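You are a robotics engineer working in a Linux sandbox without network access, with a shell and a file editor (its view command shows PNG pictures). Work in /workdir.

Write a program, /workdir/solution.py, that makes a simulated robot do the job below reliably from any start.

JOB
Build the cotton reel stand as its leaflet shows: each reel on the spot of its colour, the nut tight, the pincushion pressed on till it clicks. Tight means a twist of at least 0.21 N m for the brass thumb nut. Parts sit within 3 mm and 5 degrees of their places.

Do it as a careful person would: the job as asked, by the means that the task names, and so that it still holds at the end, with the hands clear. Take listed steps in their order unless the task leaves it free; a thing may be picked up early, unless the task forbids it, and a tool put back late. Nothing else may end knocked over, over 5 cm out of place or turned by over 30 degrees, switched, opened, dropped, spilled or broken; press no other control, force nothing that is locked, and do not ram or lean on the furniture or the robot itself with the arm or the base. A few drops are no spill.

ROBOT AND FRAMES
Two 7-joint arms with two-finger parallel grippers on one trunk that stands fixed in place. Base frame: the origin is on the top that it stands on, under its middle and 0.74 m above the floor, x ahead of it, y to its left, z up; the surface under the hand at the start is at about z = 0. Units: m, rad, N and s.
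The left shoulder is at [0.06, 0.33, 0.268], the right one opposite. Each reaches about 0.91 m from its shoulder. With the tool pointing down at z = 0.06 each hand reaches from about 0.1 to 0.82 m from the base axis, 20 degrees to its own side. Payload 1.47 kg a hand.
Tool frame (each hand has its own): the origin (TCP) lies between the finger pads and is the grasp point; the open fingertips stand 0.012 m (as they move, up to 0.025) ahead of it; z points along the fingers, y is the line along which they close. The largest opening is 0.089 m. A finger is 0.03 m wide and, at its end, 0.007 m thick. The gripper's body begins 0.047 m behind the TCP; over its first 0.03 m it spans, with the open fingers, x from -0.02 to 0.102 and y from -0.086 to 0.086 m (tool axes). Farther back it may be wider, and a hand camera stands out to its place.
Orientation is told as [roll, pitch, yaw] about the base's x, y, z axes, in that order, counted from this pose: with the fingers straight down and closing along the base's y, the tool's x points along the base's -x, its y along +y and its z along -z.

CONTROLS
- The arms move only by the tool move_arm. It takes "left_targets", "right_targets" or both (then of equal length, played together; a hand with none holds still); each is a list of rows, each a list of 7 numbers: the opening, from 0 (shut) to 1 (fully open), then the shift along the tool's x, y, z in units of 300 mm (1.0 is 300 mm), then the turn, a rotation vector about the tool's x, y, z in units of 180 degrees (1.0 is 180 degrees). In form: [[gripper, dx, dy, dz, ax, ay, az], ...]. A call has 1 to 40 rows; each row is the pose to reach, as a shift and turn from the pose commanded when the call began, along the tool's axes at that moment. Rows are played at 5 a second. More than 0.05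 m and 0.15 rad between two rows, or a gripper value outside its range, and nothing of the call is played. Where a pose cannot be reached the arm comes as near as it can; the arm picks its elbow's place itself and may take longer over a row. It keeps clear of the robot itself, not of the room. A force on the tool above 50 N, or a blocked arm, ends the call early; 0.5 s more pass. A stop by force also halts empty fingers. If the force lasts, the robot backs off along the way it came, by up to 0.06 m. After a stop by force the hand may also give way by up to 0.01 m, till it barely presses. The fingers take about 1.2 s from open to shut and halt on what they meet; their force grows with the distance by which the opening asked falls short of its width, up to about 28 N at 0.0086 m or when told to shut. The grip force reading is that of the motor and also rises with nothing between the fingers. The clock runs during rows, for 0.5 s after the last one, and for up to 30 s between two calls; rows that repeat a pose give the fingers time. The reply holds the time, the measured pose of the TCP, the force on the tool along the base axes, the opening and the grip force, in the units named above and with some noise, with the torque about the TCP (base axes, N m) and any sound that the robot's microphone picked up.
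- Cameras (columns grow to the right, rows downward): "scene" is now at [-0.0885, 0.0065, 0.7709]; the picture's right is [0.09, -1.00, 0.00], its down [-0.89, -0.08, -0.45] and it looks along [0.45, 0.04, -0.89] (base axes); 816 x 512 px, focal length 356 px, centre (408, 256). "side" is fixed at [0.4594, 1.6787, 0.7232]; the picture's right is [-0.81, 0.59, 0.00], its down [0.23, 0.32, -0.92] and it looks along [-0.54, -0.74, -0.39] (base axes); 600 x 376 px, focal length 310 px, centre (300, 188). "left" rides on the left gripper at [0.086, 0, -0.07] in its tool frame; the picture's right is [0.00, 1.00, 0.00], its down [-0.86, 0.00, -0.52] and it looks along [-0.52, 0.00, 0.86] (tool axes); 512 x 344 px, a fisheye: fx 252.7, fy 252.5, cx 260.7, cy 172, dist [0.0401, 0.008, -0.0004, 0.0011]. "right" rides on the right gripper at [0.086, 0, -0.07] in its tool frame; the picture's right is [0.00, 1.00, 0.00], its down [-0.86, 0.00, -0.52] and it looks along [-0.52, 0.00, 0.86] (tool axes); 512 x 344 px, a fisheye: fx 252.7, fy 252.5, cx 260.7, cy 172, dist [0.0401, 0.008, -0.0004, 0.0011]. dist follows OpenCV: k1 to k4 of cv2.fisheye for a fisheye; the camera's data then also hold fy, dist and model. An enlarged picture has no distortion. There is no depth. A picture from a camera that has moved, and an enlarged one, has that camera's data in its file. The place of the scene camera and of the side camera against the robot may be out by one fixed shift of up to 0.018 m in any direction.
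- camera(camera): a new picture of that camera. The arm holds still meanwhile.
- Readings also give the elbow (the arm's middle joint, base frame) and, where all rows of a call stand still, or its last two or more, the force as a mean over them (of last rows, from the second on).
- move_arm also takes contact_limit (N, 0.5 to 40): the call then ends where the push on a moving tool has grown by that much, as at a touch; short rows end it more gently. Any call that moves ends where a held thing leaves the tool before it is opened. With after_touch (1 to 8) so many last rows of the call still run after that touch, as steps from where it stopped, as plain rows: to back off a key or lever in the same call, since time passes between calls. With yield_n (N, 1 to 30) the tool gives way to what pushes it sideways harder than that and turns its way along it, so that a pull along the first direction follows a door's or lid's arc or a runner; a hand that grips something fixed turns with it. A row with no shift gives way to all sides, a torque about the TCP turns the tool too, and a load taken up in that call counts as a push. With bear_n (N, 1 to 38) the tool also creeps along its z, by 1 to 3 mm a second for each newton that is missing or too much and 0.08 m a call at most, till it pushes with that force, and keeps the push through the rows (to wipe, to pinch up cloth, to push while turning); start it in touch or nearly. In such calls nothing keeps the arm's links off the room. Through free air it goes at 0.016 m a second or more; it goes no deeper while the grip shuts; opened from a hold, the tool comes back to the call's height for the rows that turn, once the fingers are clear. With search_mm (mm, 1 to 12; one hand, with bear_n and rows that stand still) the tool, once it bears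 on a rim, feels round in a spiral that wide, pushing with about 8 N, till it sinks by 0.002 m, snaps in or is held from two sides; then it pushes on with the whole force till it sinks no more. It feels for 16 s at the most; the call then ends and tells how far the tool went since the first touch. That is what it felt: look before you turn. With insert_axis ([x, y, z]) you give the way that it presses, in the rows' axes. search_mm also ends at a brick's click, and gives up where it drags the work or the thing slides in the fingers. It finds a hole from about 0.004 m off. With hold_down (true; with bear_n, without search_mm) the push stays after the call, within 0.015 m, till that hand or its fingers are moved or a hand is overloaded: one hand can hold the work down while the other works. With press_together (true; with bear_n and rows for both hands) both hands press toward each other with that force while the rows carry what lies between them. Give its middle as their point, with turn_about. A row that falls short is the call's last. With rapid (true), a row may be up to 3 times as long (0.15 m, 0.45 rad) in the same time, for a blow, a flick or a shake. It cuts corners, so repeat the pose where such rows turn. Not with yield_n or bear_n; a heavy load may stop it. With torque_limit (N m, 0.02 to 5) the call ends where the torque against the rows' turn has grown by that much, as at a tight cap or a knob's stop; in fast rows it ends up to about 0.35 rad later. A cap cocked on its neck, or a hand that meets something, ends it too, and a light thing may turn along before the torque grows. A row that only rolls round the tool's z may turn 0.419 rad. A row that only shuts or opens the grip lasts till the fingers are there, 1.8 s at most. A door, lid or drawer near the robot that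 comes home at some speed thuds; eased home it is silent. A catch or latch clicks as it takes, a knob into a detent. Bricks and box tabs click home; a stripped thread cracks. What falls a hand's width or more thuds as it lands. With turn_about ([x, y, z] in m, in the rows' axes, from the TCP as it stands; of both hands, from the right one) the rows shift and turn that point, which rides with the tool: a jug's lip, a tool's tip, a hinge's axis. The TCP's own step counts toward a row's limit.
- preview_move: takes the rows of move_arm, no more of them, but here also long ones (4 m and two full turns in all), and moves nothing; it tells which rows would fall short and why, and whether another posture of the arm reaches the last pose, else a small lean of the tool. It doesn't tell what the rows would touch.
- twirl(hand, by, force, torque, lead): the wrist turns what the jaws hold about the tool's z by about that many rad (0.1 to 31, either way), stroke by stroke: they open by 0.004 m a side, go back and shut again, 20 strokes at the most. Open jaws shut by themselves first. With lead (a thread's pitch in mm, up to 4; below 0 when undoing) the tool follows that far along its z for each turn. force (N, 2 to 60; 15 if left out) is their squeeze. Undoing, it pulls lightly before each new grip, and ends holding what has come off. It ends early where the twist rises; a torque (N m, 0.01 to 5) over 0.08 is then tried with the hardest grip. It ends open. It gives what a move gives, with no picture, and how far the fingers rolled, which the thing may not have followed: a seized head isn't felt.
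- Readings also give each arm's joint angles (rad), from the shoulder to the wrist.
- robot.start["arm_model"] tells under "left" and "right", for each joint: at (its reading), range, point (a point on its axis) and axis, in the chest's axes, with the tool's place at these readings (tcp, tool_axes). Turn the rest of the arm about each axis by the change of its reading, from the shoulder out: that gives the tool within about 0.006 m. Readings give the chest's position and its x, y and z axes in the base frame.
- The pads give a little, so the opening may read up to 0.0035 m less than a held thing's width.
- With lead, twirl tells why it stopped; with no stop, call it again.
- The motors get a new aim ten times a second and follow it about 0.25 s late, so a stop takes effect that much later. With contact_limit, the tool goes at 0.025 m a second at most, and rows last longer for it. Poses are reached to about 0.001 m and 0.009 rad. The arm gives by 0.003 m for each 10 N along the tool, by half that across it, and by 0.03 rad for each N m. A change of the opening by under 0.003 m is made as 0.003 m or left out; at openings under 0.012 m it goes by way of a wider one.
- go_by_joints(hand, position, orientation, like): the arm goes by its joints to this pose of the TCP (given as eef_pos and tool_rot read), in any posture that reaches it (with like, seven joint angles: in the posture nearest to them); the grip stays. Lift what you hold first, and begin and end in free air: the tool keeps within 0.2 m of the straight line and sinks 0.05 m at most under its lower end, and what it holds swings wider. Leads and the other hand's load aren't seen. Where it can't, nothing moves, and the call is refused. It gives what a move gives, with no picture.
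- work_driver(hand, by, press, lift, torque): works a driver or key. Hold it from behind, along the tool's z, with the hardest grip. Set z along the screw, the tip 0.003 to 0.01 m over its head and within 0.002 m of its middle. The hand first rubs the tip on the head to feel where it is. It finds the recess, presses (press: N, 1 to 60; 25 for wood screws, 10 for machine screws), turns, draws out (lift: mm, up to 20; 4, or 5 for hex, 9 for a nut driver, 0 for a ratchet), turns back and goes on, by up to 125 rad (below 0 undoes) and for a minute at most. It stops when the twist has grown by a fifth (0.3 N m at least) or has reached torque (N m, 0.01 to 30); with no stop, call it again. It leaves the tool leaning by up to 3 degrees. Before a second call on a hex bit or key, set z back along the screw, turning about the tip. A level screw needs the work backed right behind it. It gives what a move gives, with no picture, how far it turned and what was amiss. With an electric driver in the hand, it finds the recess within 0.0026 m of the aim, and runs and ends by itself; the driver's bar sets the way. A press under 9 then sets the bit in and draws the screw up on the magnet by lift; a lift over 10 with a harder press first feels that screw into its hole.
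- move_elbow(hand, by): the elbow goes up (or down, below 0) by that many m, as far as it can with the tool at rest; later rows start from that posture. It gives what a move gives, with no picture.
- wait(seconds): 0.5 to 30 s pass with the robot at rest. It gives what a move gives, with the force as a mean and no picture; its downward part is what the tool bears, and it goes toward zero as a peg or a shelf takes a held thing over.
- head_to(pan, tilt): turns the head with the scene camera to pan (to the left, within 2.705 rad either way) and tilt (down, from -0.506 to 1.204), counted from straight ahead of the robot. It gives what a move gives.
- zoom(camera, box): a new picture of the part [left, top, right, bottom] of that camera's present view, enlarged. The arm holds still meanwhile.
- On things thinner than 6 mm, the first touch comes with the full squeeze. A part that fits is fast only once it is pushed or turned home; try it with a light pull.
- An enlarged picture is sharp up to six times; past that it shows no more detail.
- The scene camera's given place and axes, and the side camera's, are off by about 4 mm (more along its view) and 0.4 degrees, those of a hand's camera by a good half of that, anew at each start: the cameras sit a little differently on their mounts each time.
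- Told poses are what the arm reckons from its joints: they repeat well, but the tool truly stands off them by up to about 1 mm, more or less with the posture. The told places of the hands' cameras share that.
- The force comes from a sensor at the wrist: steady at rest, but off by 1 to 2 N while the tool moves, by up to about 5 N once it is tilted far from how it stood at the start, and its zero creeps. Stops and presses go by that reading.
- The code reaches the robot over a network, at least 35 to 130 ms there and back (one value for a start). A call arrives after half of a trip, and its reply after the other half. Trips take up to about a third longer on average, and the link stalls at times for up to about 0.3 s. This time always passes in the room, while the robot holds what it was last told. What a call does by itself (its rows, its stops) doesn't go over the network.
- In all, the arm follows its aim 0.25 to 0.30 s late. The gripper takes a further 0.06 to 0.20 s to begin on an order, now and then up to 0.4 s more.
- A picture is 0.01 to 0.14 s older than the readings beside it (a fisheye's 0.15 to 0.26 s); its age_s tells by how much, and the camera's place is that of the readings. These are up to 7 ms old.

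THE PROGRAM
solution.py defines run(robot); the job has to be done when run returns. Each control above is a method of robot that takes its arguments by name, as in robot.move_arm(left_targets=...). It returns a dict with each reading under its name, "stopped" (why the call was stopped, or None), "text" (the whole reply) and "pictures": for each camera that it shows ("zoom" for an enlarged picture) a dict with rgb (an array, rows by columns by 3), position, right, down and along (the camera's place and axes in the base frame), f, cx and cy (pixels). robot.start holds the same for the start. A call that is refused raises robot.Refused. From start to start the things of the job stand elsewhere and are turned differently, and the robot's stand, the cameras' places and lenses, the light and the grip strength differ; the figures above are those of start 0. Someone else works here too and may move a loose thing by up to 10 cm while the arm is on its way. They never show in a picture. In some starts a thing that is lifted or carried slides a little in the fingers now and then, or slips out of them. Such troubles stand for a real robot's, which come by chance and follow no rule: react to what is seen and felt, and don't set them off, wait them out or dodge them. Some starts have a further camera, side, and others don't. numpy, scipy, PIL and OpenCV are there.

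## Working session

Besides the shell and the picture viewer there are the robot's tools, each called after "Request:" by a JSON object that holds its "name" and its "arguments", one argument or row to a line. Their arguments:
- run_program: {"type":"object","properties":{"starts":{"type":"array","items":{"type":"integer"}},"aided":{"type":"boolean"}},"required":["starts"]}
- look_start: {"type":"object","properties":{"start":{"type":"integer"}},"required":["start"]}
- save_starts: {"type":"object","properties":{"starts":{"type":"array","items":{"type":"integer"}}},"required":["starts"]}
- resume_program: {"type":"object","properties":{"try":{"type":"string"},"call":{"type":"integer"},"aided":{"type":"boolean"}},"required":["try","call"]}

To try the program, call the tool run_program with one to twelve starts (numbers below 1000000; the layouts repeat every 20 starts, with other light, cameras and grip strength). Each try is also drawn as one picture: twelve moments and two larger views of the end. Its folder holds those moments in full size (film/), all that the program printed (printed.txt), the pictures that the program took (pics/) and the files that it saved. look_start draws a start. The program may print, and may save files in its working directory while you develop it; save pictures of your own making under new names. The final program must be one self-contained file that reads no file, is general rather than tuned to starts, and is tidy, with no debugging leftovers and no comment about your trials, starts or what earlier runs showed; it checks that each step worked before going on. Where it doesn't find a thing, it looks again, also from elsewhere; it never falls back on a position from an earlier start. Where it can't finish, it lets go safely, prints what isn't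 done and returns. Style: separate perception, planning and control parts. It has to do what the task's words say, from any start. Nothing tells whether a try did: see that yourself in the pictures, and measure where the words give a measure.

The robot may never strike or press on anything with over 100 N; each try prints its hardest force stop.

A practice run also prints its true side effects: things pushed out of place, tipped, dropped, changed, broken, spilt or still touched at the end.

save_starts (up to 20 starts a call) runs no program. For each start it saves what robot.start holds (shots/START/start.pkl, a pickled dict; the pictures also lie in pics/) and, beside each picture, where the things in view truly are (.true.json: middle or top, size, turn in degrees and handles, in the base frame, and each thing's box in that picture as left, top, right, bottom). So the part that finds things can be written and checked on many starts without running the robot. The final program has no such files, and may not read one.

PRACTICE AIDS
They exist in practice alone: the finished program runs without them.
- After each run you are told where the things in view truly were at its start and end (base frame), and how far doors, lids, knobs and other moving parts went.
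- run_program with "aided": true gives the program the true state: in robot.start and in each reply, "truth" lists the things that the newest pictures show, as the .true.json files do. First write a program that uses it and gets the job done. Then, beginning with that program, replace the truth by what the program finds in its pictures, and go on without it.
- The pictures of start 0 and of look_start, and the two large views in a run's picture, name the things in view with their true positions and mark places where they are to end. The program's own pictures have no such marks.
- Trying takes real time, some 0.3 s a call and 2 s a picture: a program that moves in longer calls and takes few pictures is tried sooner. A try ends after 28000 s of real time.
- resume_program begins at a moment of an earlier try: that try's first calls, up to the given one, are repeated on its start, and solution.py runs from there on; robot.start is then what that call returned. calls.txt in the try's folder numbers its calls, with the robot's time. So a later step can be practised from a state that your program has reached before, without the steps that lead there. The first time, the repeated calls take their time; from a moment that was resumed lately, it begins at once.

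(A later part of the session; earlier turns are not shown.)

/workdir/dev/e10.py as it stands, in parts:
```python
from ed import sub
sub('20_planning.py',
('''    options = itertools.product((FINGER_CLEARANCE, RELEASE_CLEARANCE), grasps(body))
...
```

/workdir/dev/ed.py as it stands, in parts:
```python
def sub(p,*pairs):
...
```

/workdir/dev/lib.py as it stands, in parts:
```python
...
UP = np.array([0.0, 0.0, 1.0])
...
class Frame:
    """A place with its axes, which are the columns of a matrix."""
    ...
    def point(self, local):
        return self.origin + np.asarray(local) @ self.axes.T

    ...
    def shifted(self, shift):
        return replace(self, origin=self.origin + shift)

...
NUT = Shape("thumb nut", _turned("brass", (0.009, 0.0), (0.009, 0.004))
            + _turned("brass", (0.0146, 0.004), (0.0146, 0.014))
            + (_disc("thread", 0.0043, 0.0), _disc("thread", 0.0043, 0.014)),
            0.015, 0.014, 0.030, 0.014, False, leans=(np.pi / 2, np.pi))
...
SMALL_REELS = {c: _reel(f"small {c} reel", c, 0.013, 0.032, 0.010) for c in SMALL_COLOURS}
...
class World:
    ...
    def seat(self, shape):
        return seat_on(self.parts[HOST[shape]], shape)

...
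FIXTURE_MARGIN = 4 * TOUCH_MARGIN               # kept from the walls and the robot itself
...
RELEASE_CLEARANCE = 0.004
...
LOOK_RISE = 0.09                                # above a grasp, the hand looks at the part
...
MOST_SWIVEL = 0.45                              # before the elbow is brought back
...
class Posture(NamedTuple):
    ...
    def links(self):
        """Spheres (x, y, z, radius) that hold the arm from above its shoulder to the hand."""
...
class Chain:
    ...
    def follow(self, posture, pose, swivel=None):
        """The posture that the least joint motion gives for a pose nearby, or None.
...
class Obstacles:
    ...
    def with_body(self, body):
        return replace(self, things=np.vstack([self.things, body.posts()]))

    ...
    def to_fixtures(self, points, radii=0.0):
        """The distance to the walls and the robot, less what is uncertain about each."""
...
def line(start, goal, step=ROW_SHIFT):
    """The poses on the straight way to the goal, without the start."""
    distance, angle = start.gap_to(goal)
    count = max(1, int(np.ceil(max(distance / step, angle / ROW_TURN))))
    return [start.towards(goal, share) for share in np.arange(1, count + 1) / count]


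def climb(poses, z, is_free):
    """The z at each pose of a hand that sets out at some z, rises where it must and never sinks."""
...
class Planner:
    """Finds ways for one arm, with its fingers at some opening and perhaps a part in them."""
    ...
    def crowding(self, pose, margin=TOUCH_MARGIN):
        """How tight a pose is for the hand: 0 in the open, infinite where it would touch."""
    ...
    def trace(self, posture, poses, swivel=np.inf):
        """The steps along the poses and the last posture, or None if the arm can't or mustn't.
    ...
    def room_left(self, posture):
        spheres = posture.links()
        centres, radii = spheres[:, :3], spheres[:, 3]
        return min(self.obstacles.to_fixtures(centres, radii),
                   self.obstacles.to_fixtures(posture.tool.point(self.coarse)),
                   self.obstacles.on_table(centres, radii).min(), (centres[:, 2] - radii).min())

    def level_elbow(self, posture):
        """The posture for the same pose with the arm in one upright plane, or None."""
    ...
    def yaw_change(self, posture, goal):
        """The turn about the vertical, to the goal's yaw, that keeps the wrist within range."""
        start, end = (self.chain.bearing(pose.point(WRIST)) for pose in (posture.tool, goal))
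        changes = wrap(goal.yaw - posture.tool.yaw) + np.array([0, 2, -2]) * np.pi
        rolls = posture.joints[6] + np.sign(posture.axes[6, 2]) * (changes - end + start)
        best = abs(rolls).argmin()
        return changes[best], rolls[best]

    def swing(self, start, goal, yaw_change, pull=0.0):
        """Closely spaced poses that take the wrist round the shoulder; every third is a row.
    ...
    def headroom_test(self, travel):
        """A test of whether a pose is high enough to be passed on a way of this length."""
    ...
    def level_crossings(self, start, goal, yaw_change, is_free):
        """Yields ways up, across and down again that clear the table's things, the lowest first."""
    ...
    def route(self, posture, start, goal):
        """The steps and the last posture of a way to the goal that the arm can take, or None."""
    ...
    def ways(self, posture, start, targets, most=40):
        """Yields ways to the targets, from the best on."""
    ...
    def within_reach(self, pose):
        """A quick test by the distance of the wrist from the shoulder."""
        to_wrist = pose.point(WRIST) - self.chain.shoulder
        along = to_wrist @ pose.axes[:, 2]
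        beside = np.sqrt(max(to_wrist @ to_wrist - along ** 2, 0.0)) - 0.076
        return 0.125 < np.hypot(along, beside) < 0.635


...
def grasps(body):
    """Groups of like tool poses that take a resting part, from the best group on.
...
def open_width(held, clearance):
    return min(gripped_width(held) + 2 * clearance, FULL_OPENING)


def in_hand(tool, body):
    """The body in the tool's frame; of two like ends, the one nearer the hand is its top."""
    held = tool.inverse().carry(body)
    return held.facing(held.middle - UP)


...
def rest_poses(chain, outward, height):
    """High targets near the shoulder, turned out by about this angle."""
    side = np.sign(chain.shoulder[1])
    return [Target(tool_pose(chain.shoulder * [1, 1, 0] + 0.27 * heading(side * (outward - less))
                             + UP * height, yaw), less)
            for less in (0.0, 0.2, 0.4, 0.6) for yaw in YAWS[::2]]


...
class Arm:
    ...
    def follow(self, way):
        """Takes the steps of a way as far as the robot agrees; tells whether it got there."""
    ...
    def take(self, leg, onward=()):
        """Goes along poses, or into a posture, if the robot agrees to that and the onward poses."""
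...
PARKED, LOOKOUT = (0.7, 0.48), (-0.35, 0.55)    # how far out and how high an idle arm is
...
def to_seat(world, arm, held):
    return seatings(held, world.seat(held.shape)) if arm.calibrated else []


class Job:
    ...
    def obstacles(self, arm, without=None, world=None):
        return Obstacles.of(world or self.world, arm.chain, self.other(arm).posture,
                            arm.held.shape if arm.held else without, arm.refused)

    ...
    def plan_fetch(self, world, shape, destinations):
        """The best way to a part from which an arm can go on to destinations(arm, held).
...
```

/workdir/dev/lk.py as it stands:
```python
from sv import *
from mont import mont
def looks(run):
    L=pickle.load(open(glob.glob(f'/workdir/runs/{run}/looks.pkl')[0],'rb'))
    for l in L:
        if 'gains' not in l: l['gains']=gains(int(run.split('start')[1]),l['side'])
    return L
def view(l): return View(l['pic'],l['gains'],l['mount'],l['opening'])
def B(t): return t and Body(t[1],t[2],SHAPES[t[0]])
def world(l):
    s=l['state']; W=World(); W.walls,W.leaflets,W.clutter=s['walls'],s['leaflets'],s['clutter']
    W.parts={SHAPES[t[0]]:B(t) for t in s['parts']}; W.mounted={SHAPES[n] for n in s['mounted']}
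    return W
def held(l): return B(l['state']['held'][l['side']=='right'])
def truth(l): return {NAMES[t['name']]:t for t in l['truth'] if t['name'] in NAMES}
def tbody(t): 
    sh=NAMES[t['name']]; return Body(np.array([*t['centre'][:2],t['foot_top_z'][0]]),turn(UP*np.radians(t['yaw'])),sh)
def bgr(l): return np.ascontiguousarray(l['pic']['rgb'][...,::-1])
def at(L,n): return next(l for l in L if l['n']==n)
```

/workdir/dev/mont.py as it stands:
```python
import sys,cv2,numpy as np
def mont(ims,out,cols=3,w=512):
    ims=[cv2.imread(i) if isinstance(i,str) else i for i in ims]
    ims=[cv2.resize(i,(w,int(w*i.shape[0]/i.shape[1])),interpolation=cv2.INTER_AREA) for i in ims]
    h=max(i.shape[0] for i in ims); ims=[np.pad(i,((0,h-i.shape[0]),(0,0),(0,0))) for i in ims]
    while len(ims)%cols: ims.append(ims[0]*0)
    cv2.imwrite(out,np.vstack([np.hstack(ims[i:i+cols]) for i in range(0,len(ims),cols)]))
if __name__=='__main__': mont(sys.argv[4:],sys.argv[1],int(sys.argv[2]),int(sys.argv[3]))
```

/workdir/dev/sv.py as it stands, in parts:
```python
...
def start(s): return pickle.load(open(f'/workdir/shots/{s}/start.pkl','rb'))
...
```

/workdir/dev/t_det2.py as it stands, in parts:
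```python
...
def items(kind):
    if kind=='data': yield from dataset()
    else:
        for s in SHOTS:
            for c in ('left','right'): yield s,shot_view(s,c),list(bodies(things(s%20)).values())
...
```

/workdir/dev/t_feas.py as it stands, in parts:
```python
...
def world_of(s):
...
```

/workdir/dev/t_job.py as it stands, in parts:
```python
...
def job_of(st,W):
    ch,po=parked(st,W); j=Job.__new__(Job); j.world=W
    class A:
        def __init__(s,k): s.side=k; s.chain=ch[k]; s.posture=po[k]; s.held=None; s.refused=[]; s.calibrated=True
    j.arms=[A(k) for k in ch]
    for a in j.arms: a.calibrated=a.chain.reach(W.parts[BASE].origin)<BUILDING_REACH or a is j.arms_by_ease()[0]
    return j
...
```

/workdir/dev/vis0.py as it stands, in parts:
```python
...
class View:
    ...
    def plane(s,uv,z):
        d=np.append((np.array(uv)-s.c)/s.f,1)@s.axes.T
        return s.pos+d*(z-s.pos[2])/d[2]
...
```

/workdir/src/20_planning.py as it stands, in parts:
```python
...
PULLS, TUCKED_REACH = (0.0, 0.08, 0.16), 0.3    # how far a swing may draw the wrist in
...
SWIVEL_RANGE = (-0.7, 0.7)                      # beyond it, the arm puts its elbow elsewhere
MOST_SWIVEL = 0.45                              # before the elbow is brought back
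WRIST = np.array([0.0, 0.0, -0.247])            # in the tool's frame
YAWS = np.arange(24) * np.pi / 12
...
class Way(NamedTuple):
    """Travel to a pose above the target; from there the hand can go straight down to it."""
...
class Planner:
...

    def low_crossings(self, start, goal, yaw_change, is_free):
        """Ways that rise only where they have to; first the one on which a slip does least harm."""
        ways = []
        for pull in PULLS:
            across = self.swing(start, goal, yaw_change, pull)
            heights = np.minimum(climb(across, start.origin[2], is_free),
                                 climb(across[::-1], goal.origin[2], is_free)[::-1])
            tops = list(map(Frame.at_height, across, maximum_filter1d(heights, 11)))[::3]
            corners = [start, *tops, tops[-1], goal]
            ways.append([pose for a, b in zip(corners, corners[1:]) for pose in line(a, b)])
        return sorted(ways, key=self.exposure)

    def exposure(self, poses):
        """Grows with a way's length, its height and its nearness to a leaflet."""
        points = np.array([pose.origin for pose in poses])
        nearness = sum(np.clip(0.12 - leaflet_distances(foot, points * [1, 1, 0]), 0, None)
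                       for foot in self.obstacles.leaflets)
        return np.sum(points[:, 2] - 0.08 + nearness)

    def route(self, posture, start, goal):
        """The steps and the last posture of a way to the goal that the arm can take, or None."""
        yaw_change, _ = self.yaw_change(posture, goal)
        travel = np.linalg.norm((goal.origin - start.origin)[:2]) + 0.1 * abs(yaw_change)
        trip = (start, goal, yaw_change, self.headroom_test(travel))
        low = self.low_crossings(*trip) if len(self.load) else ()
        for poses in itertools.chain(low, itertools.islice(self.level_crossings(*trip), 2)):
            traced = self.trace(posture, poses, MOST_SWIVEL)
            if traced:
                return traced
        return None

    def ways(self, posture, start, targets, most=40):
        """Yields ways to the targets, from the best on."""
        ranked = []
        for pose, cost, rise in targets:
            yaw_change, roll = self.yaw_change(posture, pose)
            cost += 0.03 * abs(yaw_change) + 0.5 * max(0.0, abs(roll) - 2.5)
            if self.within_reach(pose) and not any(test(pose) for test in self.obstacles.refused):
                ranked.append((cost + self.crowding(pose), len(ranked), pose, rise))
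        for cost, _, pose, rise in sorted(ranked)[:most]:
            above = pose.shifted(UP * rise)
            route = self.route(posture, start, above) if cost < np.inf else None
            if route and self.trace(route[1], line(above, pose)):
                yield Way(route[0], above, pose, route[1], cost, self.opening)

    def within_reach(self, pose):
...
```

Request:
{"name": "run_program", "arguments": {
  "starts": [227,233,234,236,239,242]
}}

```text
start 227: the program ran to its end; ended at 954 s after 517 calls; force stops 0; side effects: none; picture: runs/047_start227/film.png
truly, at the start (base frame, m): reel stand base middle [0.356, 0.057, 0.09], turned -103.0 degrees; red cotton reel middle [0.097, 0.064, 0.023], turned 115.0 degrees; orange cotton reel middle [0.415, 0.239, 0.023], turned -166.0 degrees; yellow cotton reel middle [0.298, 0.243, 0.023], turned -108.0 degrees; green cotton reel middle [0.268, -0.087, 0.023], turned 82.0 degrees; blue cotton reel middle [0.213, 0.124, 0.023], turned -171.0 degrees; purple cotton reel middle [0.494, 0.29, 0.023], turned -47.0 degrees; small white cotton reel middle [0.13, -0.178, 0.016], turned 76.0 degrees; small black cotton reel middle [0.276, -0.193, 0.016], turned -176.0 degrees; small pink cotton reel middle [0.291, -0.31, 0.016], turned -61.0 degrees; turned column middle [0.368, 0.323, 0.04], turned 41.0 degrees; upper tier middle [0.381, -0.178, 0.022], turned 168.0 degrees; brass thumb nut middle [0.353, -0.28, 0.007], turned -72.0 degrees; pincushion middle [0.437, -0.292, 0.019], turned -89.0 degrees; reel stand leaflet middle [0.578, 0.026, 0.133], turned -91.0 degrees; red peg middle [0.408, 0.53, 0.065], turned 90.0 degrees
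truly, at the end (base frame, m): reel stand base middle [0.356, 0.057, 0.09], turned -103.0 degrees; red cotton reel middle [0.342, -0.005, 0.049], turned 131.0 degrees; orange cotton reel middle [0.404, 0.014, 0.049], turned -37.0 degrees; yellow cotton reel middle [0.417, 0.076, 0.049], turned -159.0 degrees; green cotton reel middle [0.371, 0.12, 0.049], turned 96.0 degrees; blue cotton reel middle [0.309, 0.101, 0.049], turned -95.0 degrees; purple cotton reel middle [0.295, 0.038, 0.049], turned -111.0 degrees; small white cotton reel middle [0.366, 0.02, 0.13], turned 81.0 degrees; small black cotton reel middle [0.382, 0.083, 0.13], turned -105.0 degrees; small pink cotton reel middle [0.32, 0.066, 0.13], turned -85.0 degrees; turned column middle [0.355, 0.058, 0.066], turned 36.0 degrees; upper tier middle [0.356, 0.057, 0.128], turned -104.0 degrees; brass thumb nut middle [0.356, 0.057, 0.157], turned -122.0 degrees; pincushion middle [0.356, 0.057, 0.188], turned -89.0 degrees; red peg middle [0.351, 0.53, 0.065], turned 90.0 degrees; red peg middle [0.351, 0.59, 0.065], turned 90.0 degrees
Trying again: the red reel is not between the fingers.
Trying again: things round the red reel have moved.
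The stand is built.

start 233: the program ran to its end; ended at 939 s after 507 calls; force stops 0; side effects: none; picture: runs/047_start233/film.png
truly, at the start (base frame, m): reel stand base middle [0.379, -0.034, 0.09], turned -97.0 degrees; red cotton reel middle [0.357, 0.348, 0.023], turned 9.0 degrees; orange cotton reel middle [0.312, 0.218, 0.023], turned -16.0 degrees; yellow cotton reel middle [0.494, 0.282, 0.023], turned -85.0 degrees; green cotton reel middle [0.314, 0.149, 0.023], turned -22.0 degrees; blue cotton reel middle [0.402, 0.288, 0.023], turned -54.0 degrees; purple cotton reel middle [0.206, -0.053, 0.023], turned 127.0 degrees; small white cotton reel middle [0.448, -0.196, 0.016], turned -145.0 degrees; small black cotton reel middle [0.177, 0.064, 0.016], turned 99.0 degrees; small pink cotton reel middle [0.456, 0.096, 0.016], turned -70.0 degrees; turned column middle [0.264, 0.352, 0.04], turned 167.0 degrees; upper tier middle [0.332, -0.216, 0.022], turned -79.0 degrees; brass thumb nut middle [0.214, -0.125, 0.007], turned 140.0 degrees; pincushion middle [0.537, -0.27, 0.019], turned -58.0 degrees; reel stand leaflet middle [0.604, 0.002, 0.133], turned -90.0 degrees; red peg middle [0.401, 0.58, 0.065], turned 90.0 degrees
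truly, at the end (base frame, m): reel stand base middle [0.325, 0.033, 0.09], turned -98.0 degrees; red cotton reel middle [0.316, -0.03, 0.049], turned 161.0 degrees; orange cotton reel middle [0.375, -0.006, 0.049], turned -73.0 degrees; yellow cotton reel middle [0.384, 0.058, 0.049], turned 141.0 degrees; green cotton reel middle [0.333, 0.097, 0.049], turned 173.0 degrees; blue cotton reel middle [0.273, 0.072, 0.049], turned 19.0 degrees; purple cotton reel middle [0.266, 0.01, 0.049], turned 113.0 degrees; small white cotton reel middle [0.339, 0.0, 0.13], turned -100.0 degrees; small black cotton reel middle [0.347, 0.065, 0.13], turned 37.0 degrees; small pink cotton reel middle [0.288, 0.038, 0.13], turned -58.0 degrees; turned column middle [0.325, 0.034, 0.066], turned 148.0 degrees; upper tier middle [0.325, 0.034, 0.128], turned -96.0 degrees; brass thumb nut middle [0.325, 0.033, 0.157], turned 132.0 degrees; pincushion middle [0.325, 0.033, 0.188], turned -44.0 degrees; red peg middle [0.401, 0.58, 0.065], turned 90.0 degrees
Trying again: the left hand did not see the base twice.
The stand is built.

start 234: the program ran to its end; ended at 923 s after 458 calls; force stops 0; side effects: none; picture: runs/047_start234/film.png
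truly, at the start (base frame, m): reel stand base middle [0.248, -0.099, 0.09], turned 14.0 degrees; red cotton reel middle [0.326, 0.145, 0.023], turned -22.0 degrees; orange cotton reel middle [0.344, 0.09, 0.023], turned -173.0 degrees; yellow cotton reel middle [0.162, 0.142, 0.023], turned -64.0 degrees; green cotton reel middle [0.466, 0.071, 0.023], turned 9.0 degrees; blue cotton reel middle [0.258, -0.274, 0.023], turned -102.0 degrees; purple cotton reel middle [0.414, -0.25, 0.023], turned -26.0 degrees; small white cotton reel middle [0.539, -0.487, 0.016], turned 146.0 degrees; small black cotton reel middle [0.253, -0.588, 0.016], turned -2.0 degrees; small pink cotton reel middle [0.396, -0.463, 0.016], turned -87.0 degrees; turned column middle [0.401, -0.102, 0.04], turned -136.0 degrees; upper tier middle [0.286, -0.412, 0.022], turned -25.0 degrees; brass thumb nut middle [0.184, -0.557, 0.007], turned -1.0 degrees; pincushion middle [0.407, -0.528, 0.019], turned 37.0 degrees; reel stand leaflet middle [0.565, -0.2, 0.133], turned -89.0 degrees; red peg middle [0.408, 0.33, 0.065], turned 90.0 degrees
truly, at the end (base frame, m): reel stand base middle [0.248, -0.099, 0.09], turned 14.0 degrees; red cotton reel middle [0.31, -0.083, 0.049], turned 100.0 degrees; orange cotton reel middle [0.266, -0.038, 0.049], turned -157.0 degrees; yellow cotton reel middle [0.203, -0.053, 0.049], turned 104.0 degrees; green cotton reel middle [0.186, -0.114, 0.049], turned -53.0 degrees; blue cotton reel middle [0.232, -0.16, 0.049], turned -101.0 degrees; purple cotton reel middle [0.293, -0.144, 0.049], turned -71.0 degrees; small white cotton reel middle [0.275, -0.072, 0.13], turned 64.0 degrees; small black cotton reel middle [0.214, -0.089, 0.13], turned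 98.0 degrees; small pink cotton reel middle [0.258, -0.134, 0.13], turned -71.0 degrees; turned column middle [0.248, -0.099, 0.066], turned -143.0 degrees; upper tier middle [0.248, -0.099, 0.128], turned 14.0 degrees; brass thumb nut middle [0.248, -0.099, 0.157], turned -46.0 degrees; pincushion middle [0.248, -0.099, 0.188], turned 98.0 degrees; red peg middle [0.351, 0.39, 0.065], turned 90.0 degrees
The stand is built.

start 236: the program ran to its end; ended at 848 s after 449 calls; force stops 0; side effects: none; picture: runs/047_start236/film.png
truly, at the start (base frame, m): reel stand base middle [0.414, -0.036, 0.09], turned -85.0 degrees; red cotton reel middle [0.238, -0.153, 0.023], turned -18.0 degrees; orange cotton reel middle [0.501, 0.368, 0.023], turned -89.0 degrees; yellow cotton reel middle [0.314, 0.317, 0.023], turned -39.0 degrees; green cotton reel middle [0.411, 0.243, 0.023], turned -153.0 degrees; blue cotton reel middle [0.209, 0.016, 0.023], turned -15.0 degrees; purple cotton reel middle [0.29, 0.175, 0.023], turned -29.0 degrees; small white cotton reel middle [0.133, -0.098, 0.016], turned 127.0 degrees; small black cotton reel middle [0.512, -0.363, 0.016], turned -179.0 degrees; small pink cotton reel middle [0.424, -0.391, 0.016], turned 77.0 degrees; turned column middle [0.405, 0.122, 0.04], turned 11.0 degrees; upper tier middle [0.378, -0.24, 0.022], turned 65.0 degrees; brass thumb nut middle [0.145, -0.238, 0.007], turned -38.0 degrees; pincushion middle [0.308, -0.441, 0.019], turned 1.0 degrees; reel stand leaflet middle [0.627, -0.04, 0.133], turned -90.0 degrees; red peg middle [0.458, 0.48, 0.065], turned 90.0 degrees
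truly, at the end (base frame, m): reel stand base middle [0.414, -0.036, 0.09], turned -85.0 degrees; red cotton reel middle [0.42, -0.099, 0.049], turned 8.0 degrees; orange cotton reel middle [0.472, -0.062, 0.049], turned -179.0 degrees; yellow cotton reel middle [0.466, 0.001, 0.049], turned -66.0 degrees; green cotton reel middle [0.408, 0.028, 0.049], turned -127.0 degrees; blue cotton reel middle [0.356, -0.008, 0.049], turned -113.0 degrees; purple cotton reel middle [0.36, -0.072, 0.049], turned 87.0 degrees; small white cotton reel middle [0.435, -0.066, 0.13], turned 152.0 degrees; small black cotton reel middle [0.431, -0.001, 0.13], turned 149.0 degrees; small pink cotton reel middle [0.378, -0.037, 0.13], turned 22.0 degrees; turned column middle [0.414, -0.036, 0.066], turned -15.0 degrees; upper tier middle [0.414, -0.035, 0.128], turned -86.0 degrees; brass thumb nut middle [0.414, -0.036, 0.157], turned -79.0 degrees; pincushion middle [0.414, -0.036, 0.188], turned 1.0 degrees; red peg middle [0.401, 0.48, 0.065], turned 90.0 degrees; red peg middle [0.401, 0.54, 0.065], turned 90.0 degrees
The stand is built.

start 239: the program ran to its end; ended at 1094 s after 599 calls; force stops 0; side effects: none; picture: runs/047_start239/film.png
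truly, at the start (base frame, m): reel stand base middle [0.355, 0.011, 0.09], turned -85.0 degrees; red cotton reel middle [0.196, -0.042, 0.023], turned -165.0 degrees; orange cotton reel middle [0.258, 0.414, 0.023], turned 74.0 degrees; yellow cotton reel middle [0.379, 0.157, 0.023], turned 65.0 degrees; green cotton reel middle [0.392, 0.236, 0.023], turned 70.0 degrees; blue cotton reel middle [0.309, 0.184, 0.023], turned 41.0 degrees; purple cotton reel middle [0.134, 0.246, 0.023], turned -130.0 degrees; small white cotton reel middle [0.38, -0.419, 0.016], turned 134.0 degrees; small black cotton reel middle [0.322, -0.131, 0.016], turned 6.0 degrees; small pink cotton reel middle [0.149, 0.039, 0.016], turned 126.0 degrees; turned column middle [0.279, 0.287, 0.04], turned -129.0 degrees; upper tier middle [0.364, -0.245, 0.022], turned 118.0 degrees; brass thumb nut middle [0.043, -0.224, 0.007], turned 60.0 degrees; pincushion middle [0.242, -0.379, 0.019], turned 116.0 degrees; reel stand leaflet middle [0.577, 0.01, 0.133], turned -90.0 degrees; red peg middle [0.351, 0.53, 0.065], turned 90.0 degrees
truly, at the end (base frame, m): reel stand base middle [0.356, 0.011, 0.09], turned -85.0 degrees; red cotton reel middle [0.362, -0.053, 0.049], turned -128.0 degrees; orange cotton reel middle [0.415, -0.016, 0.049], turned 128.0 degrees; yellow cotton reel middle [0.408, 0.048, 0.049], turned 2.0 degrees; green cotton reel middle [0.35, 0.074, 0.049], turned 97.0 degrees; blue cotton reel middle [0.298, 0.038, 0.049], turned 103.0 degrees; purple cotton reel middle [0.304, -0.025, 0.049], turned -177.0 degrees; small white cotton reel middle [0.379, -0.02, 0.13], turned -171.0 degrees; small black cotton reel middle [0.37, 0.044, 0.13], turned 40.0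 degrees; small pink cotton reel middle [0.318, 0.005, 0.13], turned 67.0 degrees; turned column middle [0.355, 0.011, 0.066], turned -123.0 degrees; upper tier middle [0.356, 0.01, 0.128], turned -83.0 degrees; brass thumb nut middle [0.043, -0.224, 0.007], turned 60.0 degrees; pincushion middle [0.242, -0.379, 0.019], turned 116.0 degrees; red peg middle [0.351, 0.53, 0.065], turned 90.0 degrees; red peg middle [0.351, 0.59, 0.065], turned 90.0 degrees
Trying again: the thumb nut can't be moved.
Trying again: the thumb nut can't be moved.
Trying again: the thumb nut can't be moved.
Trying again: the thumb nut can't be moved.
Trying again: the thumb nut can't be moved.
Trying again: the thumb nut can't be moved.
Trying again: the thumb nut can't be moved.
Stopped because 7 attempts at one step failed. Not done: the thumb nut is not in its place; the pincushion is not in its place; the nut is not tight; the pincushion is not pressed on.

start 242: the program ran to its end; ended at 1206 s after 626 calls; force stops 0; side effects: none; picture: runs/047_start242/film.png
truly, at the start (base frame, m): reel stand base middle [0.353, 0.038, 0.09], turned -91.0 degrees; red cotton reel middle [0.316, 0.269, 0.023], turned 69.0 degrees; orange cotton reel middle [0.543, 0.222, 0.023], turned -153.0 degrees; yellow cotton reel middle [0.153, 0.226, 0.023], turned -102.0 degrees; green cotton reel middle [0.116, 0.099, 0.023], turned 66.0 degrees; blue cotton reel middle [0.151, -0.067, 0.023], turned -100.0 degrees; purple cotton reel middle [0.231, 0.355, 0.023], turned -30.0 degrees; small white cotton reel middle [0.422, -0.284, 0.016], turned -51.0 degrees; small black cotton reel middle [0.225, 0.006, 0.016], turned 49.0 degrees; small pink cotton reel middle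 [0.089, -0.188, 0.016], turned 158.0 degrees; turned column middle [0.392, 0.239, 0.04], turned -165.0 degrees; upper tier middle [0.277, -0.148, 0.022], turned -53.0 degrees; brass thumb nut middle [0.468, -0.364, 0.007], turned -134.0 degrees; pincushion middle [0.42, -0.193, 0.019], turned -111.0 degrees; reel stand leaflet middle [0.58, -0.032, 0.133], turned -92.0 degrees; red peg middle [0.408, 0.53, 0.065], turned 90.0 degrees
truly, at the end (base frame, m): reel stand base middle [0.353, 0.038, 0.09], turned -91.0 degrees; red cotton reel middle [0.352, -0.026, 0.049], turned -142.0 degrees; orange cotton reel middle [0.408, 0.005, 0.049], turned 45.0 degrees; yellow cotton reel middle [0.409, 0.07, 0.049], turned -38.0 degrees; green cotton reel middle [0.354, 0.101, 0.049], turned 69.0 degrees; blue cotton reel middle [0.298, 0.071, 0.049], turned 168.0 degrees; purple cotton reel middle [0.297, 0.007, 0.049], turned 99.0 degrees; small white cotton reel middle [0.371, 0.007, 0.13], turned -82.0 degrees; small black cotton reel middle [0.372, 0.071, 0.13], turned 91.0 degrees; small pink cotton reel middle [0.317, 0.039, 0.13], turned 149.0 degrees; turned column middle [0.354, 0.038, 0.066], turned -165.0 degrees; upper tier middle [0.353, 0.038, 0.128], turned -91.0 degrees; brass thumb nut middle [0.353, 0.038, 0.157], turned 157.0 degrees; pincushion middle [0.353, 0.038, 0.188], turned -111.0 degrees; red peg middle [0.351, 0.53, 0.065], turned 90.0 degrees; red peg middle [0.351, 0.59, 0.065], turned 90.0 degrees
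Trying again: the green reel is not between the fingers.
Trying again: the green reel is not where it was.
Trying again: the right arm was stopped: stopped in row 15 (right hand): the held thing left the tool; the commanded pose is now the measured one.
Trying again: the left arm was stopped: stopped in row 5 (left hand): the held thing left the tool; the commanded pose is now the measured one.
The stand is built.
```

```bash
cd /workdir; head -4 runs/047_start239/trace.txt | cut -c1-200; sed -n '/== mount thumb nut/,$p' runs/047_start239/trace.txt | cut -c1-200 | head -8; cd dev; export OMP_NUM_THREADS=1 OPENBLAS_NUM_THREADS=1
cat > t_n7.py <<'E'
from t_job import *
import lk
def setup(run):
    L=lk.looks(run); l=[x for x in L if 'small pink reel' in x['state']['mounted'] or x is L[-1]][0]; W=lk.world(l)
    st,W0=world_of(19); W.mounted.add(SMALL_REELS['pink']); W.parts[SMALL_REELS['pink']]=W.seat(SMALL_REELS['pink'])
    return W,job_of(st,W)
def why(P,posture,poses,sw=MOST_SWIVEL):
    least=min(FIXTURE_MARGIN,P.room_left(posture)-.002)
    for k,pose in enumerate(poses):
        q=P.chain.follow(posture,pose)
        if q is None: return f'ik@{k}/{len(poses)} {posture.joints[1:6].round(2)}'
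        if P.room_left(q)<least:
            s=q.links(); d=[P.obstacles.to_fixtures(s[i:i+1,:3],s[i:i+1,3]) for i in range(len(s))]
            return f'room@{k}/{len(poses)} {P.room_left(q):.4f} sphere{np.argmin(d)} {min(d):.4f} hand {P.obstacles.to_fixtures(q.tool.point(P.coarse)):.4f}'
        posture=q
        if abs(q.joints[2])>sw: posture=P.level_elbow(q) or q
    return 'ok'
if __name__=='__main__':
  for run in sys.argv[1:]:
    W,j=setup(run); nut=W.parts[NUT]; print(run,nut.origin,W.walls,len(W.clutter))
    for arm in j.arms[1:]:
      print(arm.posture.joints.round(2))
      ob=j.obstacles(arm,NUT)
      for g in grasps(nut):
        held=in_hand(g[0],nut); P=Planner(arm.chain,ob.with_body(nut),open_width(held,RELEASE_CLEARANCE))
        tilt=round(-np.arcsin(g[0].axes[2,0]),2)
        for pose in g:
            if not P.within_reach(pose): continue
            c=P.crowding(pose)
            if c==np.inf: continue
            above=pose.shifted(UP*LOOK_RISE); r=P.route(arm.posture,arm.posture.tool,above)
            if r:
                res='down '+why(P,r[1],line(above,pose),9)
                if res=='down ok':
                    h=in_hand(pose,nut); C=Planner(arm.chain,ob,open_width(h,RELEASE_CLEARANCE),h)
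                    res+=' onward '+str(bool(next(C.ways(r[1],above,to_seat(W,arm,h),most=12),None)))
            else:
                yc,_=P.yaw_change(arm.posture,above); cr=list(itertools.islice(P.level_crossings(arm.posture.tool,above,yc,P.headroom_test(1)),1))
                res='route '+(why(P,arm.posture,cr[0]) if cr else 'nocross')
            if tilt>0.2 or 'down' in res: print(arm.side[0],tilt,round(held.origin[0],3),round(np.degrees(pose.yaw)),round(c,2),res)
E
timeout 500 python3 t_n7.py 047_start239 041_start219 | cut -c1-110
```

```text
[ 34   59.2] calib 4 [2.2, 1.8, 7.8, -1.9, -0.3, 3.2] base [0.3551 0.0106 0.    ] -84.9 miss 0.2
[ 58   92.2] calib 4 [-0.4, 0.1, -0.0, 2.2, 1.5, -0.7] base [0.3559 0.0106 0.    ] -84.8 miss 0.1
[ 76  138.2] shift [0.5, -8.9, -11.9] walls (0.7060000000000002, -0.6060000000000001)
[ 76  138.2] == mount column
[491  765.4] == mount thumb nut
[491  765.4] == aside thumb nut
[491  765.4] !! MISHAP the thumb nut can't be moved
[491  765.4] == mount thumb nut
[491  765.4] == search ['thumb nut']
[509  821.1] == aside thumb nut
[509  821.1] !! MISHAP the thumb nut can't be moved
[509  821.1] == mount thumb nut
047_start239 [ 0.0422 -0.2239  0.    ] (0.7060000000000002, -0.6060000000000001) 307
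[-0.7  -0.52  0.    1.74 -0.    1.92 -2.27]
r -0.6 -0.017 30 0.59 down ik@0/3 [-0.85  0.12  3.04  0.35  1.51]
r 0.58 0.017 -150 0.59 down ik@0/3 [-0.88  0.17  3.04  0.38  1.52]
r 0.58 0.017 -135 0.59 down ik@2/3 [-0.55  0.3   3.07  0.42  1.19]
r 0.58 0.017 -120 0.59 down ok onward True
r 0.58 0.017 -105 0.59 down ok onward True
r 0.58 0.017 -90 0.59 route ik@14/18 [-0.93  0.62  2.78  0.2   1.64]
r 0.58 0.017 -75 0.59 route ik@13/18 [-0.97  0.62  2.74  0.14  1.59]
r 0.58 0.017 -60 0.59 route ik@15/19 [-1.    0.7   2.8   0.19  1.59]
r 0.58 0.017 -45 0.59 route room@14/20 0.0085 sphere1 0.0085 hand 0.0377
r 0.58 0.017 -30 0.59 route room@14/21 0.0028 sphere1 0.0028 hand 0.0379
r 0.58 0.017 -15 0.59 route room@13/22 0.0064 sphere1 0.0064 hand 0.0553
r -0.9 -0.02 45 0.59 down ik@0/3 [-0.31  0.22  2.82  0.3   1.52]
041_start219 [ 0.0416 -0.2235 -0.    ] (0.7060000000000002, -0.6060000000000001) 278
[-0.7  -0.52  0.    1.74 -0.    1.92 -2.27]
r -0.6 -0.017 30 0.59 down ik@0/3 [-0.85  0.12  3.04  0.35  1.51]
r 0.58 0.017 -150 0.59 down ik@0/3 [-0.88  0.17  3.04  0.38  1.52]
r 0.58 0.017 -135 0.59 down ik@2/3 [-0.55  0.3   3.07  0.42  1.19]
r 0.58 0.017 -120 0.59 down ok onward True
r 0.58 0.017 -105 0.59 down ok onward True
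r 0.58 0.017 -90 0.59 route ik@14/18 [-0.93  0.62  2.78  0.2   1.64]
r 0.58 0.017 -75 0.59 route ik@13/18 [-0.97  0.63  2.74  0.14  1.59]
r 0.58 0.017 -60 0.59 route ik@15/19 [-1.    0.7   2.8   0.19  1.59]
r 0.58 0.017 -45 0.59 route room@14/20 0.0087 sphere1 0.0087 hand 0.0372
r 0.58 0.017 -30 0.59 route room@14/21 0.0031 sphere1 0.0031 hand 0.0374
r 0.58 0.017 -15 0.59 route room@13/22 0.0067 sphere1 0.0067 hand 0.0549
r -0.9 -0.02 45 0.59 down ik@0/3 [-0.31  0.22  2.82  0.3   1.52]
```

```bash
cd /workdir/dev; export OMP_NUM_THREADS=1 OPENBLAS_NUM_THREADS=1
cat > t_n8.py <<'E'
from t_n7 import *
run='047_start239'
L=lk.looks(run); l=L[-1]; print(l['n'],l['tag'],l['side'],[np.round(q,2) for q in l['state']['joints']])
W,j=setup(run)
for a,q in zip(j.arms,l['state']['joints']): a.posture=a.chain.posture(np.array(q))
a=j.arms[l['side']=='right']
P=Planner(a.chain,j.obstacles(a),0.034); w=next(P.ways(a.posture,a.posture.tool,rest_poses(a.chain,*PARKED))); a.posture=P.level_elbow(w.posture)
print([x.posture.joints.round(2) for x in j.arms])
t0=time.time(); p=j.plan_fetch(W,NUT,partial(to_seat,W)); print(p and (p[0].side,np.degrees(p[1].target.yaw)),time.time()-t0)
arm=j.arms[1]; nut=W.parts[NUT]; ob=j.obstacles(arm,NUT)
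for g in grasps(nut):
    held=in_hand(g[0],nut); P=Planner(arm.chain,ob.with_body(nut),open_width(held,RELEASE_CLEARANCE))
    tilt=round(-np.arcsin(g[0].axes[2,0]),2)
    for pose in g:
        if tilt!=0.58 or not P.within_reach(pose) or P.crowding(pose)==np.inf: continue
        above=pose.shifted(UP*LOOK_RISE); r=P.route(arm.posture,arm.posture.tool,above)
        yc,_=P.yaw_change(arm.posture,above); cr=list(itertools.islice(P.level_crossings(arm.posture.tool,above,yc,P.headroom_test(1)),1))
        print(round(np.degrees(pose.yaw)),round(yc,2),('down '+why(P,r[1],line(above,pose),9)) if r else 'route '+why(P,arm.posture,cr[0]))
E
timeout 500 python3 t_n8.py | cut -c1-150; grep -n "def parked" -A14 t_feas.py
```

```text
485 inspect left [array([ 1.  , -0.18, -0.09,  2.22, -0.02,  1.11,  0.91]), array([-0.69, -0.52, -0.  ,  1.74, -0.  ,  1.92, -1.74])]
[array([-0.7 , -0.52,  0.  ,  1.74, -0.  ,  1.92, -0.7 ]), array([-0.69, -0.52, -0.  ,  1.74, -0.  ,  1.92, -1.74])]
None 23.866329193115234
-150 -0.52 down ik@0/3 [-1.03  0.64  3.01  0.62  1.71]
-135 -0.26 down ik@0/3 [-0.95  0.7   2.96  0.58  1.67]
-120 -0.0 route room@13/17 0.0091 sphere1 0.0091 hand 0.0298
-105 0.26 route ik@14/17 [-0.9   0.6   2.82  0.3   1.68]
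-90 0.52 route ik@14/17 [-0.89  0.62  2.81  0.26  1.65]
-75 0.78 route ik@15/18 [-0.93  0.69  2.82  0.26  1.63]
-60 1.05 route room@14/19 0.0099 sphere1 0.0099 hand 0.0391
-45 1.31 route room@13/19 0.0047 sphere1 0.0047 hand 0.0411
-30 1.57 route room@13/20 -0.0006 sphere1 -0.0006 hand 0.0422
-15 1.83 route room@12/21 0.0034 sphere1 0.0034 hand 0.0641
13:def parked(st,W):
14-    ch={k:Chain(st['arm_model'][k],st['chest position']) for k in ('left','right')}
15-    po={k:ch[k].posture(np.array(st[k+'_joint angles'])) for k in ch}
16-    for k,o in (('left','right'),('right','left')):
17-      for args in ((-.35,.55),(.7,.48)):
18-        P=Planner(ch[k],Obstacles.of(W,ch[k],po[o]),.08)
19-        po[k]=P.level_elbow(po[k]) or po[k]
20-        w=next(P.ways(po[k],po[k].tool,rest_poses(ch[k],*args)),None)
21-        if w is None: print('no rest',k,args); continue
22-        po[k]=P.level_elbow(w.posture) or w.posture
23-    return ch,po
24-if __name__=='__main__':
25-  for s in map(int,sys.argv[1:]):
26-    st,W=world_of(s); ch,po=parked(st,W); out=[]; t0=time.time()
27-    for shape in LOOSE_PARTS:
```

```bash
cd /workdir/dev; export OMP_NUM_THREADS=1 OPENBLAS_NUM_THREADS=1
cat > t_n9.py <<'E'
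from t_n7 import *
W,j=setup('047_start239'); arm=j.arms[1]; nut=W.parts[NUT]; ob=j.obstacles(arm,NUT)
g=[g for g in grasps(nut) if round(-np.arcsin(g[0].axes[2,0]),2)==0.58]
held=in_hand(g[0][0],nut); P=Planner(arm.chain,ob.with_body(nut),open_width(held,RELEASE_CLEARANCE))
poses=[p for x in g for p in x if P.within_reach(p) and P.crowding(p)<np.inf]
print([round(np.degrees(p.yaw)) for p in poses])
def bulged(start,goal,yc,free,pull):
    across=P.swing(start,goal,yc,pull)
    heights = np.minimum(climb(across, start.origin[2], free), climb(across[::-1], goal.origin[2], free)[::-1])
    tops = list(map(Frame.at_height, across, maximum_filter1d(heights, 11)))[::3]
    corners = [start, *tops, tops[-1], goal]
    return [pose for a, b in zip(corners, corners[1:]) for pose in line(a, b)]
for j7 in map(float,sys.argv[1:]):
    q=arm.posture.joints.copy(); q[6]=j7; po=arm.chain.posture(q); res={}
    for pose in poses:
        above=pose.shifted(UP*LOOK_RISE); yc,_=P.yaw_change(po,above); free=P.headroom_test(1)
        R={'lev':next(P.level_crossings(po.tool,above,yc,free)),'b0':bulged(po.tool,above,yc,free,0),'b-.1':bulged(po.tool,above,yc,free,-.1)}
        for name,r in R.items():
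            for sw in (.45,.15):
                t=P.trace(po,r,sw); ok=t and P.trace(t[1],line(above,pose))
                res.setdefault((name,sw),[]).append('O' if ok else 'd' if t else '.')
    print(j7,'  '.join(f"{k[0]}/{k[1]}:{''.join(v)}" for k,v in res.items()),flush=True)
E
(timeout 500 python3 t_n9.py -2.8 -1.74 -0.7 > /tmp/a.txt &) ; timeout 500 python3 t_n9.py 0.35 1.4 2.4; sleep 5; cat /tmp/a.txt
```

```text
[-150, -135, -120, -105, -90, -75, -60, -45, -30, -15]
0.35 lev/0.45:ddOOOOOO..  lev/0.15:ddOOOOOO..  b0/0.45:ddOOOOOOd.  b0/0.15:ddOOOOOOd.  b-.1/0.45:ddOOOO....  b-.1/0.15:ddOOOO....
1.4 lev/0.45:ddOOOO....  lev/0.15:ddOOOOOO..  b0/0.45:dOOOOOO...  b0/0.15:ddOOOOOOd.  b-.1/0.45:ddOOOO....  b-.1/0.15:ddOOOO....
2.4 lev/0.45:dOOOO.....  lev/0.15:..OOO.....  b0/0.45:..OOO.....  b0/0.15:..OOO.....  b-.1/0.45:dOOOO.....  b-.1/0.15:d.OOO.....
[-150, -135, -120, -105, -90, -75, -60, -45, -30, -15]
-2.8 lev/0.45:.dOOO.....  lev/0.15:.dOO......  b0/0.45:.dOOO.....  b0/0.15:.dOOO.O...  b-.1/0.45:ddOOO.....  b-.1/0.15:ddOOO.....
-1.74 lev/0.45:d.........  lev/0.15:ddOOO.....  b0/0.45:.dOOO.....  b0/0.15:d.OOO.....  b-.1/0.45:.dOOO.....  b-.1/0.15:d.OOO.....
-0.7 lev/0.45:dOOOO.....  lev/0.15:.dOO......  b0/0.45:dOOOO.....  b0/0.15:.dOOO.....  b-.1/0.45:dOOOO.....  b-.1/0.15:.dOOO.....
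```

```bash
cd /workdir/dev; export OMP_NUM_THREADS=1 OPENBLAS_NUM_THREADS=1; (timeout 280 python3 t_job.py 3 19 > /tmp/before.txt 2>&1 &); sleep 3; cat > /tmp/e4.py <<'E'
import sys; sys.path.insert(0,'/workdir/dev')
from ed import sub
sub('20_planning.py',
 ('''MOST_SWIVEL = 0.45                              # before the elbow is brought back
''','''SWIVELS = (0.45, 0.15)                          # at which the elbow is brought back, if need be
'''),
 (('''    def route(self, posture, start, goal):''','''    def ways(self, posture, start, targets, most=40):'''),
  '''    def routes(self, posture, start, goal):
        """Yields the steps and the last posture of ways to the goal that the arm can take."""
        yaw_change, _ = self.yaw_change(posture, goal)
        travel = np.linalg.norm((goal.origin - start.origin)[:2]) + 0.1 * abs(yaw_change)
        trip = (start, goal, yaw_change, self.headroom_test(travel))
        kinds = (self.low_crossings, self.level_crossings)
        for crossings in kinds if len(self.load) else kinds[::-1]:
            for poses in itertools.islice(crossings(*trip), len(PULLS)):
                yield from filter(None, (self.trace(posture, poses, swivel) for swivel in SWIVELS))

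'''),
 ('''            route = self.route(posture, start, above) if cost < np.inf else None
            if route and self.trace(route[1], line(above, pose)):
                yield Way(route[0], above, pose, route[1], cost, self.opening)
''','''            for steps, arrived in self.routes(posture, start, above) if cost < np.inf else ():
                if self.trace(arrived, line(above, pose)):
                    yield Way(steps, above, pose, arrived, cost, self.opening)
                    break
'''))
E
cat ed.py; python3 /tmp/e4.py; cd ..; ./build.sh dev/log.py; grep -n "def routes" -A32 src/20_planning.py; cd dev; timeout 540 python3 t_job.py 3 19; cat /tmp/before.txt
```

```text
def sub(p,*pairs):
    p='/workdir/src/'+p
    s=open(p).read()
    for a,b in pairs:
        if isinstance(a,tuple):
            assert s.count(a[0])==1,(p,a,s.count(a[0]))
            i=s.index(a[0]); j=s.index(a[1],i) if a[1] else len(s); s=s[:i]+b+s[j:]
        else:
            assert s.count(a)==1,(p,a,s.count(a))
            s=s.replace(a,b)
    open(p,'w').write(s)
2546 solution.py
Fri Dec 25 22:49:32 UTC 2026
354:    def routes(self, posture, start, goal):
355-        """Yields the steps and the last posture of ways to the goal that the arm can take."""
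356-        yaw_change, _ = self.yaw_change(posture, goal)
357-        travel = np.linalg.norm((goal.origin - start.origin)[:2]) + 0.1 * abs(yaw_change)
358-        trip = (start, goal, yaw_change, self.headroom_test(travel))
359-        kinds = (self.low_crossings, self.level_crossings)
360-        for crossings in kinds if len(self.load) else kinds[::-1]:
361-            for poses in itertools.islice(crossings(*trip), len(PULLS)):
362-                yield from filter(None, (self.trace(posture, poses, swivel) for swivel in SWIVELS))
363-
364-    def ways(self, posture, start, targets, most=40):
365-        """Yields ways to the targets, from the best on."""
366-        ranked = []
367-        for pose, cost, rise in targets:
368-            yaw_change, roll = self.yaw_change(posture, pose)
369-            cost += 0.03 * abs(yaw_change) + 0.5 * max(0.0, abs(roll) - 2.5)
370-            if self.within_reach(pose) and not any(test(pose) for test in self.obstacles.refused):
371-                ranked.append((cost + self.crowding(pose), len(ranked), pose, rise))
372-        for cost, _, pose, rise in sorted(ranked)[:most]:
373-            above = pose.shifted(UP * rise)
374-            for steps, arrived in self.routes(posture, start, above) if cost < np.inf else ():
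375-                if self.trace(arrived, line(above, pose)):
376-                    yield Way(steps, above, pose, arrived, cost, self.opening)
377-                    break
378-
379-    def within_reach(self, pose):
380-        """A quick test by the distance of the wrist from the shoulder."""
381-        to_wrist = pose.point(WRIST) - self.chain.shoulder
382-        along = to_wrist @ pose.axes[:, 2]
383-        beside = np.sqrt(max(to_wrist @ to_wrist - along ** 2, 0.0)) - 0.076
384-        return 0.125 < np.hypot(along, beside) < 0.635
385-
386-
3 col:l2.0/t0.6 red:l1.7 ora:r1.7 yel:l1.7/t0.3 gre:l1.4 blu:l1.5 pur:l2.0/t0.3 tie:r2.3 swh:r2.1/t0.3 sbl:RELAY spi:l1.8 nut:r1.5/t0.3 pin:r1.3 HEM ['small black reel'] [['l', 'r'], ['l', 'r']] 7 282
19 col:l3.4 red:r1.4 ora:l1.9/t0.3 yel:l1.5 gre:l1.4 blu:l1.4 pur:l2.0/t0.6 tie:r2.6 swh:r1.8 sbl:r2.0 spi:l1.8 nut:r1.7/t0.6 pin:r1.3/t0.3 HEM [] [['l', 'r'], ['l', 'r']] 4 73
3 col:l2.0/t0.6 red:l1.7 ora:r1.7 yel:l1.7/t0.3 gre:l1.4 blu:l1.5 pur:l2.0/t0.3 tie:r2.3 swh:r2.1/t0.3 sbl:RELAY spi:l1.8 nut:r1.5/t0.3 pin:r1.3 HEM ['small black reel'] [['l', 'r'], ['l', 'r']] 7 42
19 col:l3.4 red:r1.4 ora:l1.9/t0.3 yel:l1.5 gre:l1.4 blu:l1.4 pur:l2.0/t0.6 tie:r2.6 swh:r1.8 sbl:r2.0 spi:l1.8 nut:r1.5/t-0.6 pin:r1.3/t0.3 HEM [] [['l', 'r'], ['l', 'r']] 4 25
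```

```bash
cd /workdir/dev; export OMP_NUM_THREADS=1 OPENBLAS_NUM_THREADS=1; cat > /tmp/e5.py <<'E'
import sys; sys.path.insert(0,'/workdir/dev')
from ed import sub
sub('20_planning.py',
 ('''SWIVELS = (0.45, 0.15)                          # at which the elbow is brought back, if need be
''','''MOST_SWIVEL = 0.45                              # before the elbow is brought back
'''),
 (('''    def low_crossings(self''','''    def exposure(self, poses):'''),
  '''    def low_crossing(self, start, goal, yaw_change, is_free, pull=0.0):
        """A way that rises only where it has to."""
        across = self.swing(start, goal, yaw_change, pull)
        heights = np.minimum(climb(across, start.origin[2], is_free),
                             climb(across[::-1], goal.origin[2], is_free)[::-1])
        tops = list(map(Frame.at_height, across, maximum_filter1d(heights, 11)))[::3]
        corners = [start, *tops, tops[-1], goal]
        return [pose for a, b in zip(corners, corners[1:]) for pose in line(a, b)]

'''),
 (('''    def routes(self, posture, start, goal):''','''    def ways(self, posture, start, targets, most=40):'''),
  '''    def routes(self, posture, start, goal):
        """Yields the traces of ways to the goal.

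        A part is first carried where a slip does least harm. The last way keeps the elbow close
        to its plane.
        """
        yaw_change, _ = self.yaw_change(posture, goal)
        travel = np.linalg.norm((goal.origin - start.origin)[:2]) + 0.1 * abs(yaw_change)
        trip = (start, goal, yaw_change, self.headroom_test(travel))
        low = [self.low_crossing(*trip, pull) for pull in PULLS if len(self.load)]
        level = itertools.islice(self.level_crossings(*trip), 2)
        for poses in itertools.chain(sorted(low, key=self.exposure), level):
            yield self.trace(posture, poses, MOST_SWIVEL)
        yield self.trace(posture, self.low_crossing(*trip), MOST_SWIVEL / 3)

'''),
 ('''            for steps, arrived in self.routes(posture, start, above) if cost < np.inf else ():
''','''            routes = self.routes(posture, start, above) if cost < np.inf else ()
            for steps, arrived in filter(None, routes):
'''))
E
python3 /tmp/e5.py; cd ..; ./build.sh dev/log.py; cd dev; cat > t_n10.py <<'E'
from t_n7 import *
W,j=setup('047_start239'); arm=j.arms[1]; q0=arm.posture.joints.copy()
for j7 in map(float,sys.argv[1:]):
    q=q0.copy(); q[6]=j7; arm.posture=arm.chain.posture(q); t0=time.time()
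    p=j.plan_fetch(W,NUT,partial(to_seat,W))
    if not p: print(j7,'none'); continue
    way=p[1]; P=Planner(arm.chain,j.obstacles(arm,NUT),way.opening); e=P.trace(way.posture,line(way.above,way.target))[1]
    print(j7,round(-np.arcsin(way.target.axes[2,0]),2),round(np.degrees(way.target.yaw)),way.posture.joints[1:4].round(2),e.joints[1:4].round(2),round(P.room_left(way.posture),3),round(P.room_left(e),4),round(time.time()-t0),flush=True)
E
(timeout 500 python3 t_n10.py -2.8 -2.27 -1.74 -1.22 -0.7 -0.17 0.35 0.87 1.4 1.92 2.44 2.96 > /tmp/a.txt &); timeout 540 python3 t_job.py 3 19; sleep 100; cat /tmp/a.txt
```

```text
2549 solution.py
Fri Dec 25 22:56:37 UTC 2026
3 col:l2.0/t0.6 red:l1.7 ora:r1.7 yel:l1.7/t0.3 gre:l1.4 blu:l1.5 pur:l2.0/t0.3 tie:r2.3 swh:r2.1/t0.3 sbl:RELAY spi:l1.8 nut:r1.5/t0.3 pin:r1.3 HEM ['small black reel'] [['l', 'r'], ['l', 'r']] 7 82
19 col:l3.4 red:r1.4 ora:l1.9/t0.3 yel:l1.5 gre:l1.4 blu:l1.4 pur:l2.0/t0.6 tie:r2.6 swh:r1.8 sbl:r2.0 spi:l1.8 nut:r1.7/t0.6 pin:r1.3/t0.3 HEM [] [['l', 'r'], ['l', 'r']] 4 36
-2.8 -0.6 45 [-0.74  0.08  2.99] [-0.34  0.11  3.08] 0.019 0.0112 5
-2.27 0.58 -90 [-0.63  0.    2.92] [-0.26  0.    3.01] 0.013 0.0128 14
-1.74 -0.6 45 [-0.74  0.03  2.99] [-0.33  0.04  3.08] 0.016 0.0112 5
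-1.22 -0.6 45 [-0.74  0.06  2.99] [-0.34  0.08  3.08] 0.018 0.0112 6
-0.7 -0.6 45 [-0.74  0.08  2.99] [-0.34  0.1   3.08] 0.019 0.0112 6
-0.17 -0.6 45 [-0.75  0.19  2.98] [-0.34  0.25  3.07] 0.021 0.0112 6
0.35 0.58 -120 [-0.73  0.31  2.95] [-0.33  0.4   3.04] 0.022 0.0119 17
0.87 -0.6 60 [-0.68 -0.08  2.95] [-0.29 -0.09  3.04] 0.011 0.0108 6
1.4 0.58 -120 [-0.71  0.13  2.96] [-0.32  0.16  3.05] 0.019 0.0119 18
1.92 0.58 -135 [-0.85  0.49  2.98] [-0.43  0.67  3.07] 0.021 0.0112 11
2.44 -0.6 60 [-0.68 -0.09  2.95] [-0.29 -0.11  3.04] 0.011 0.0108 6
2.96 -0.6 60 [-0.67 -0.06  2.95] [-0.29 -0.07  3.04] 0.011 0.0108 7
```

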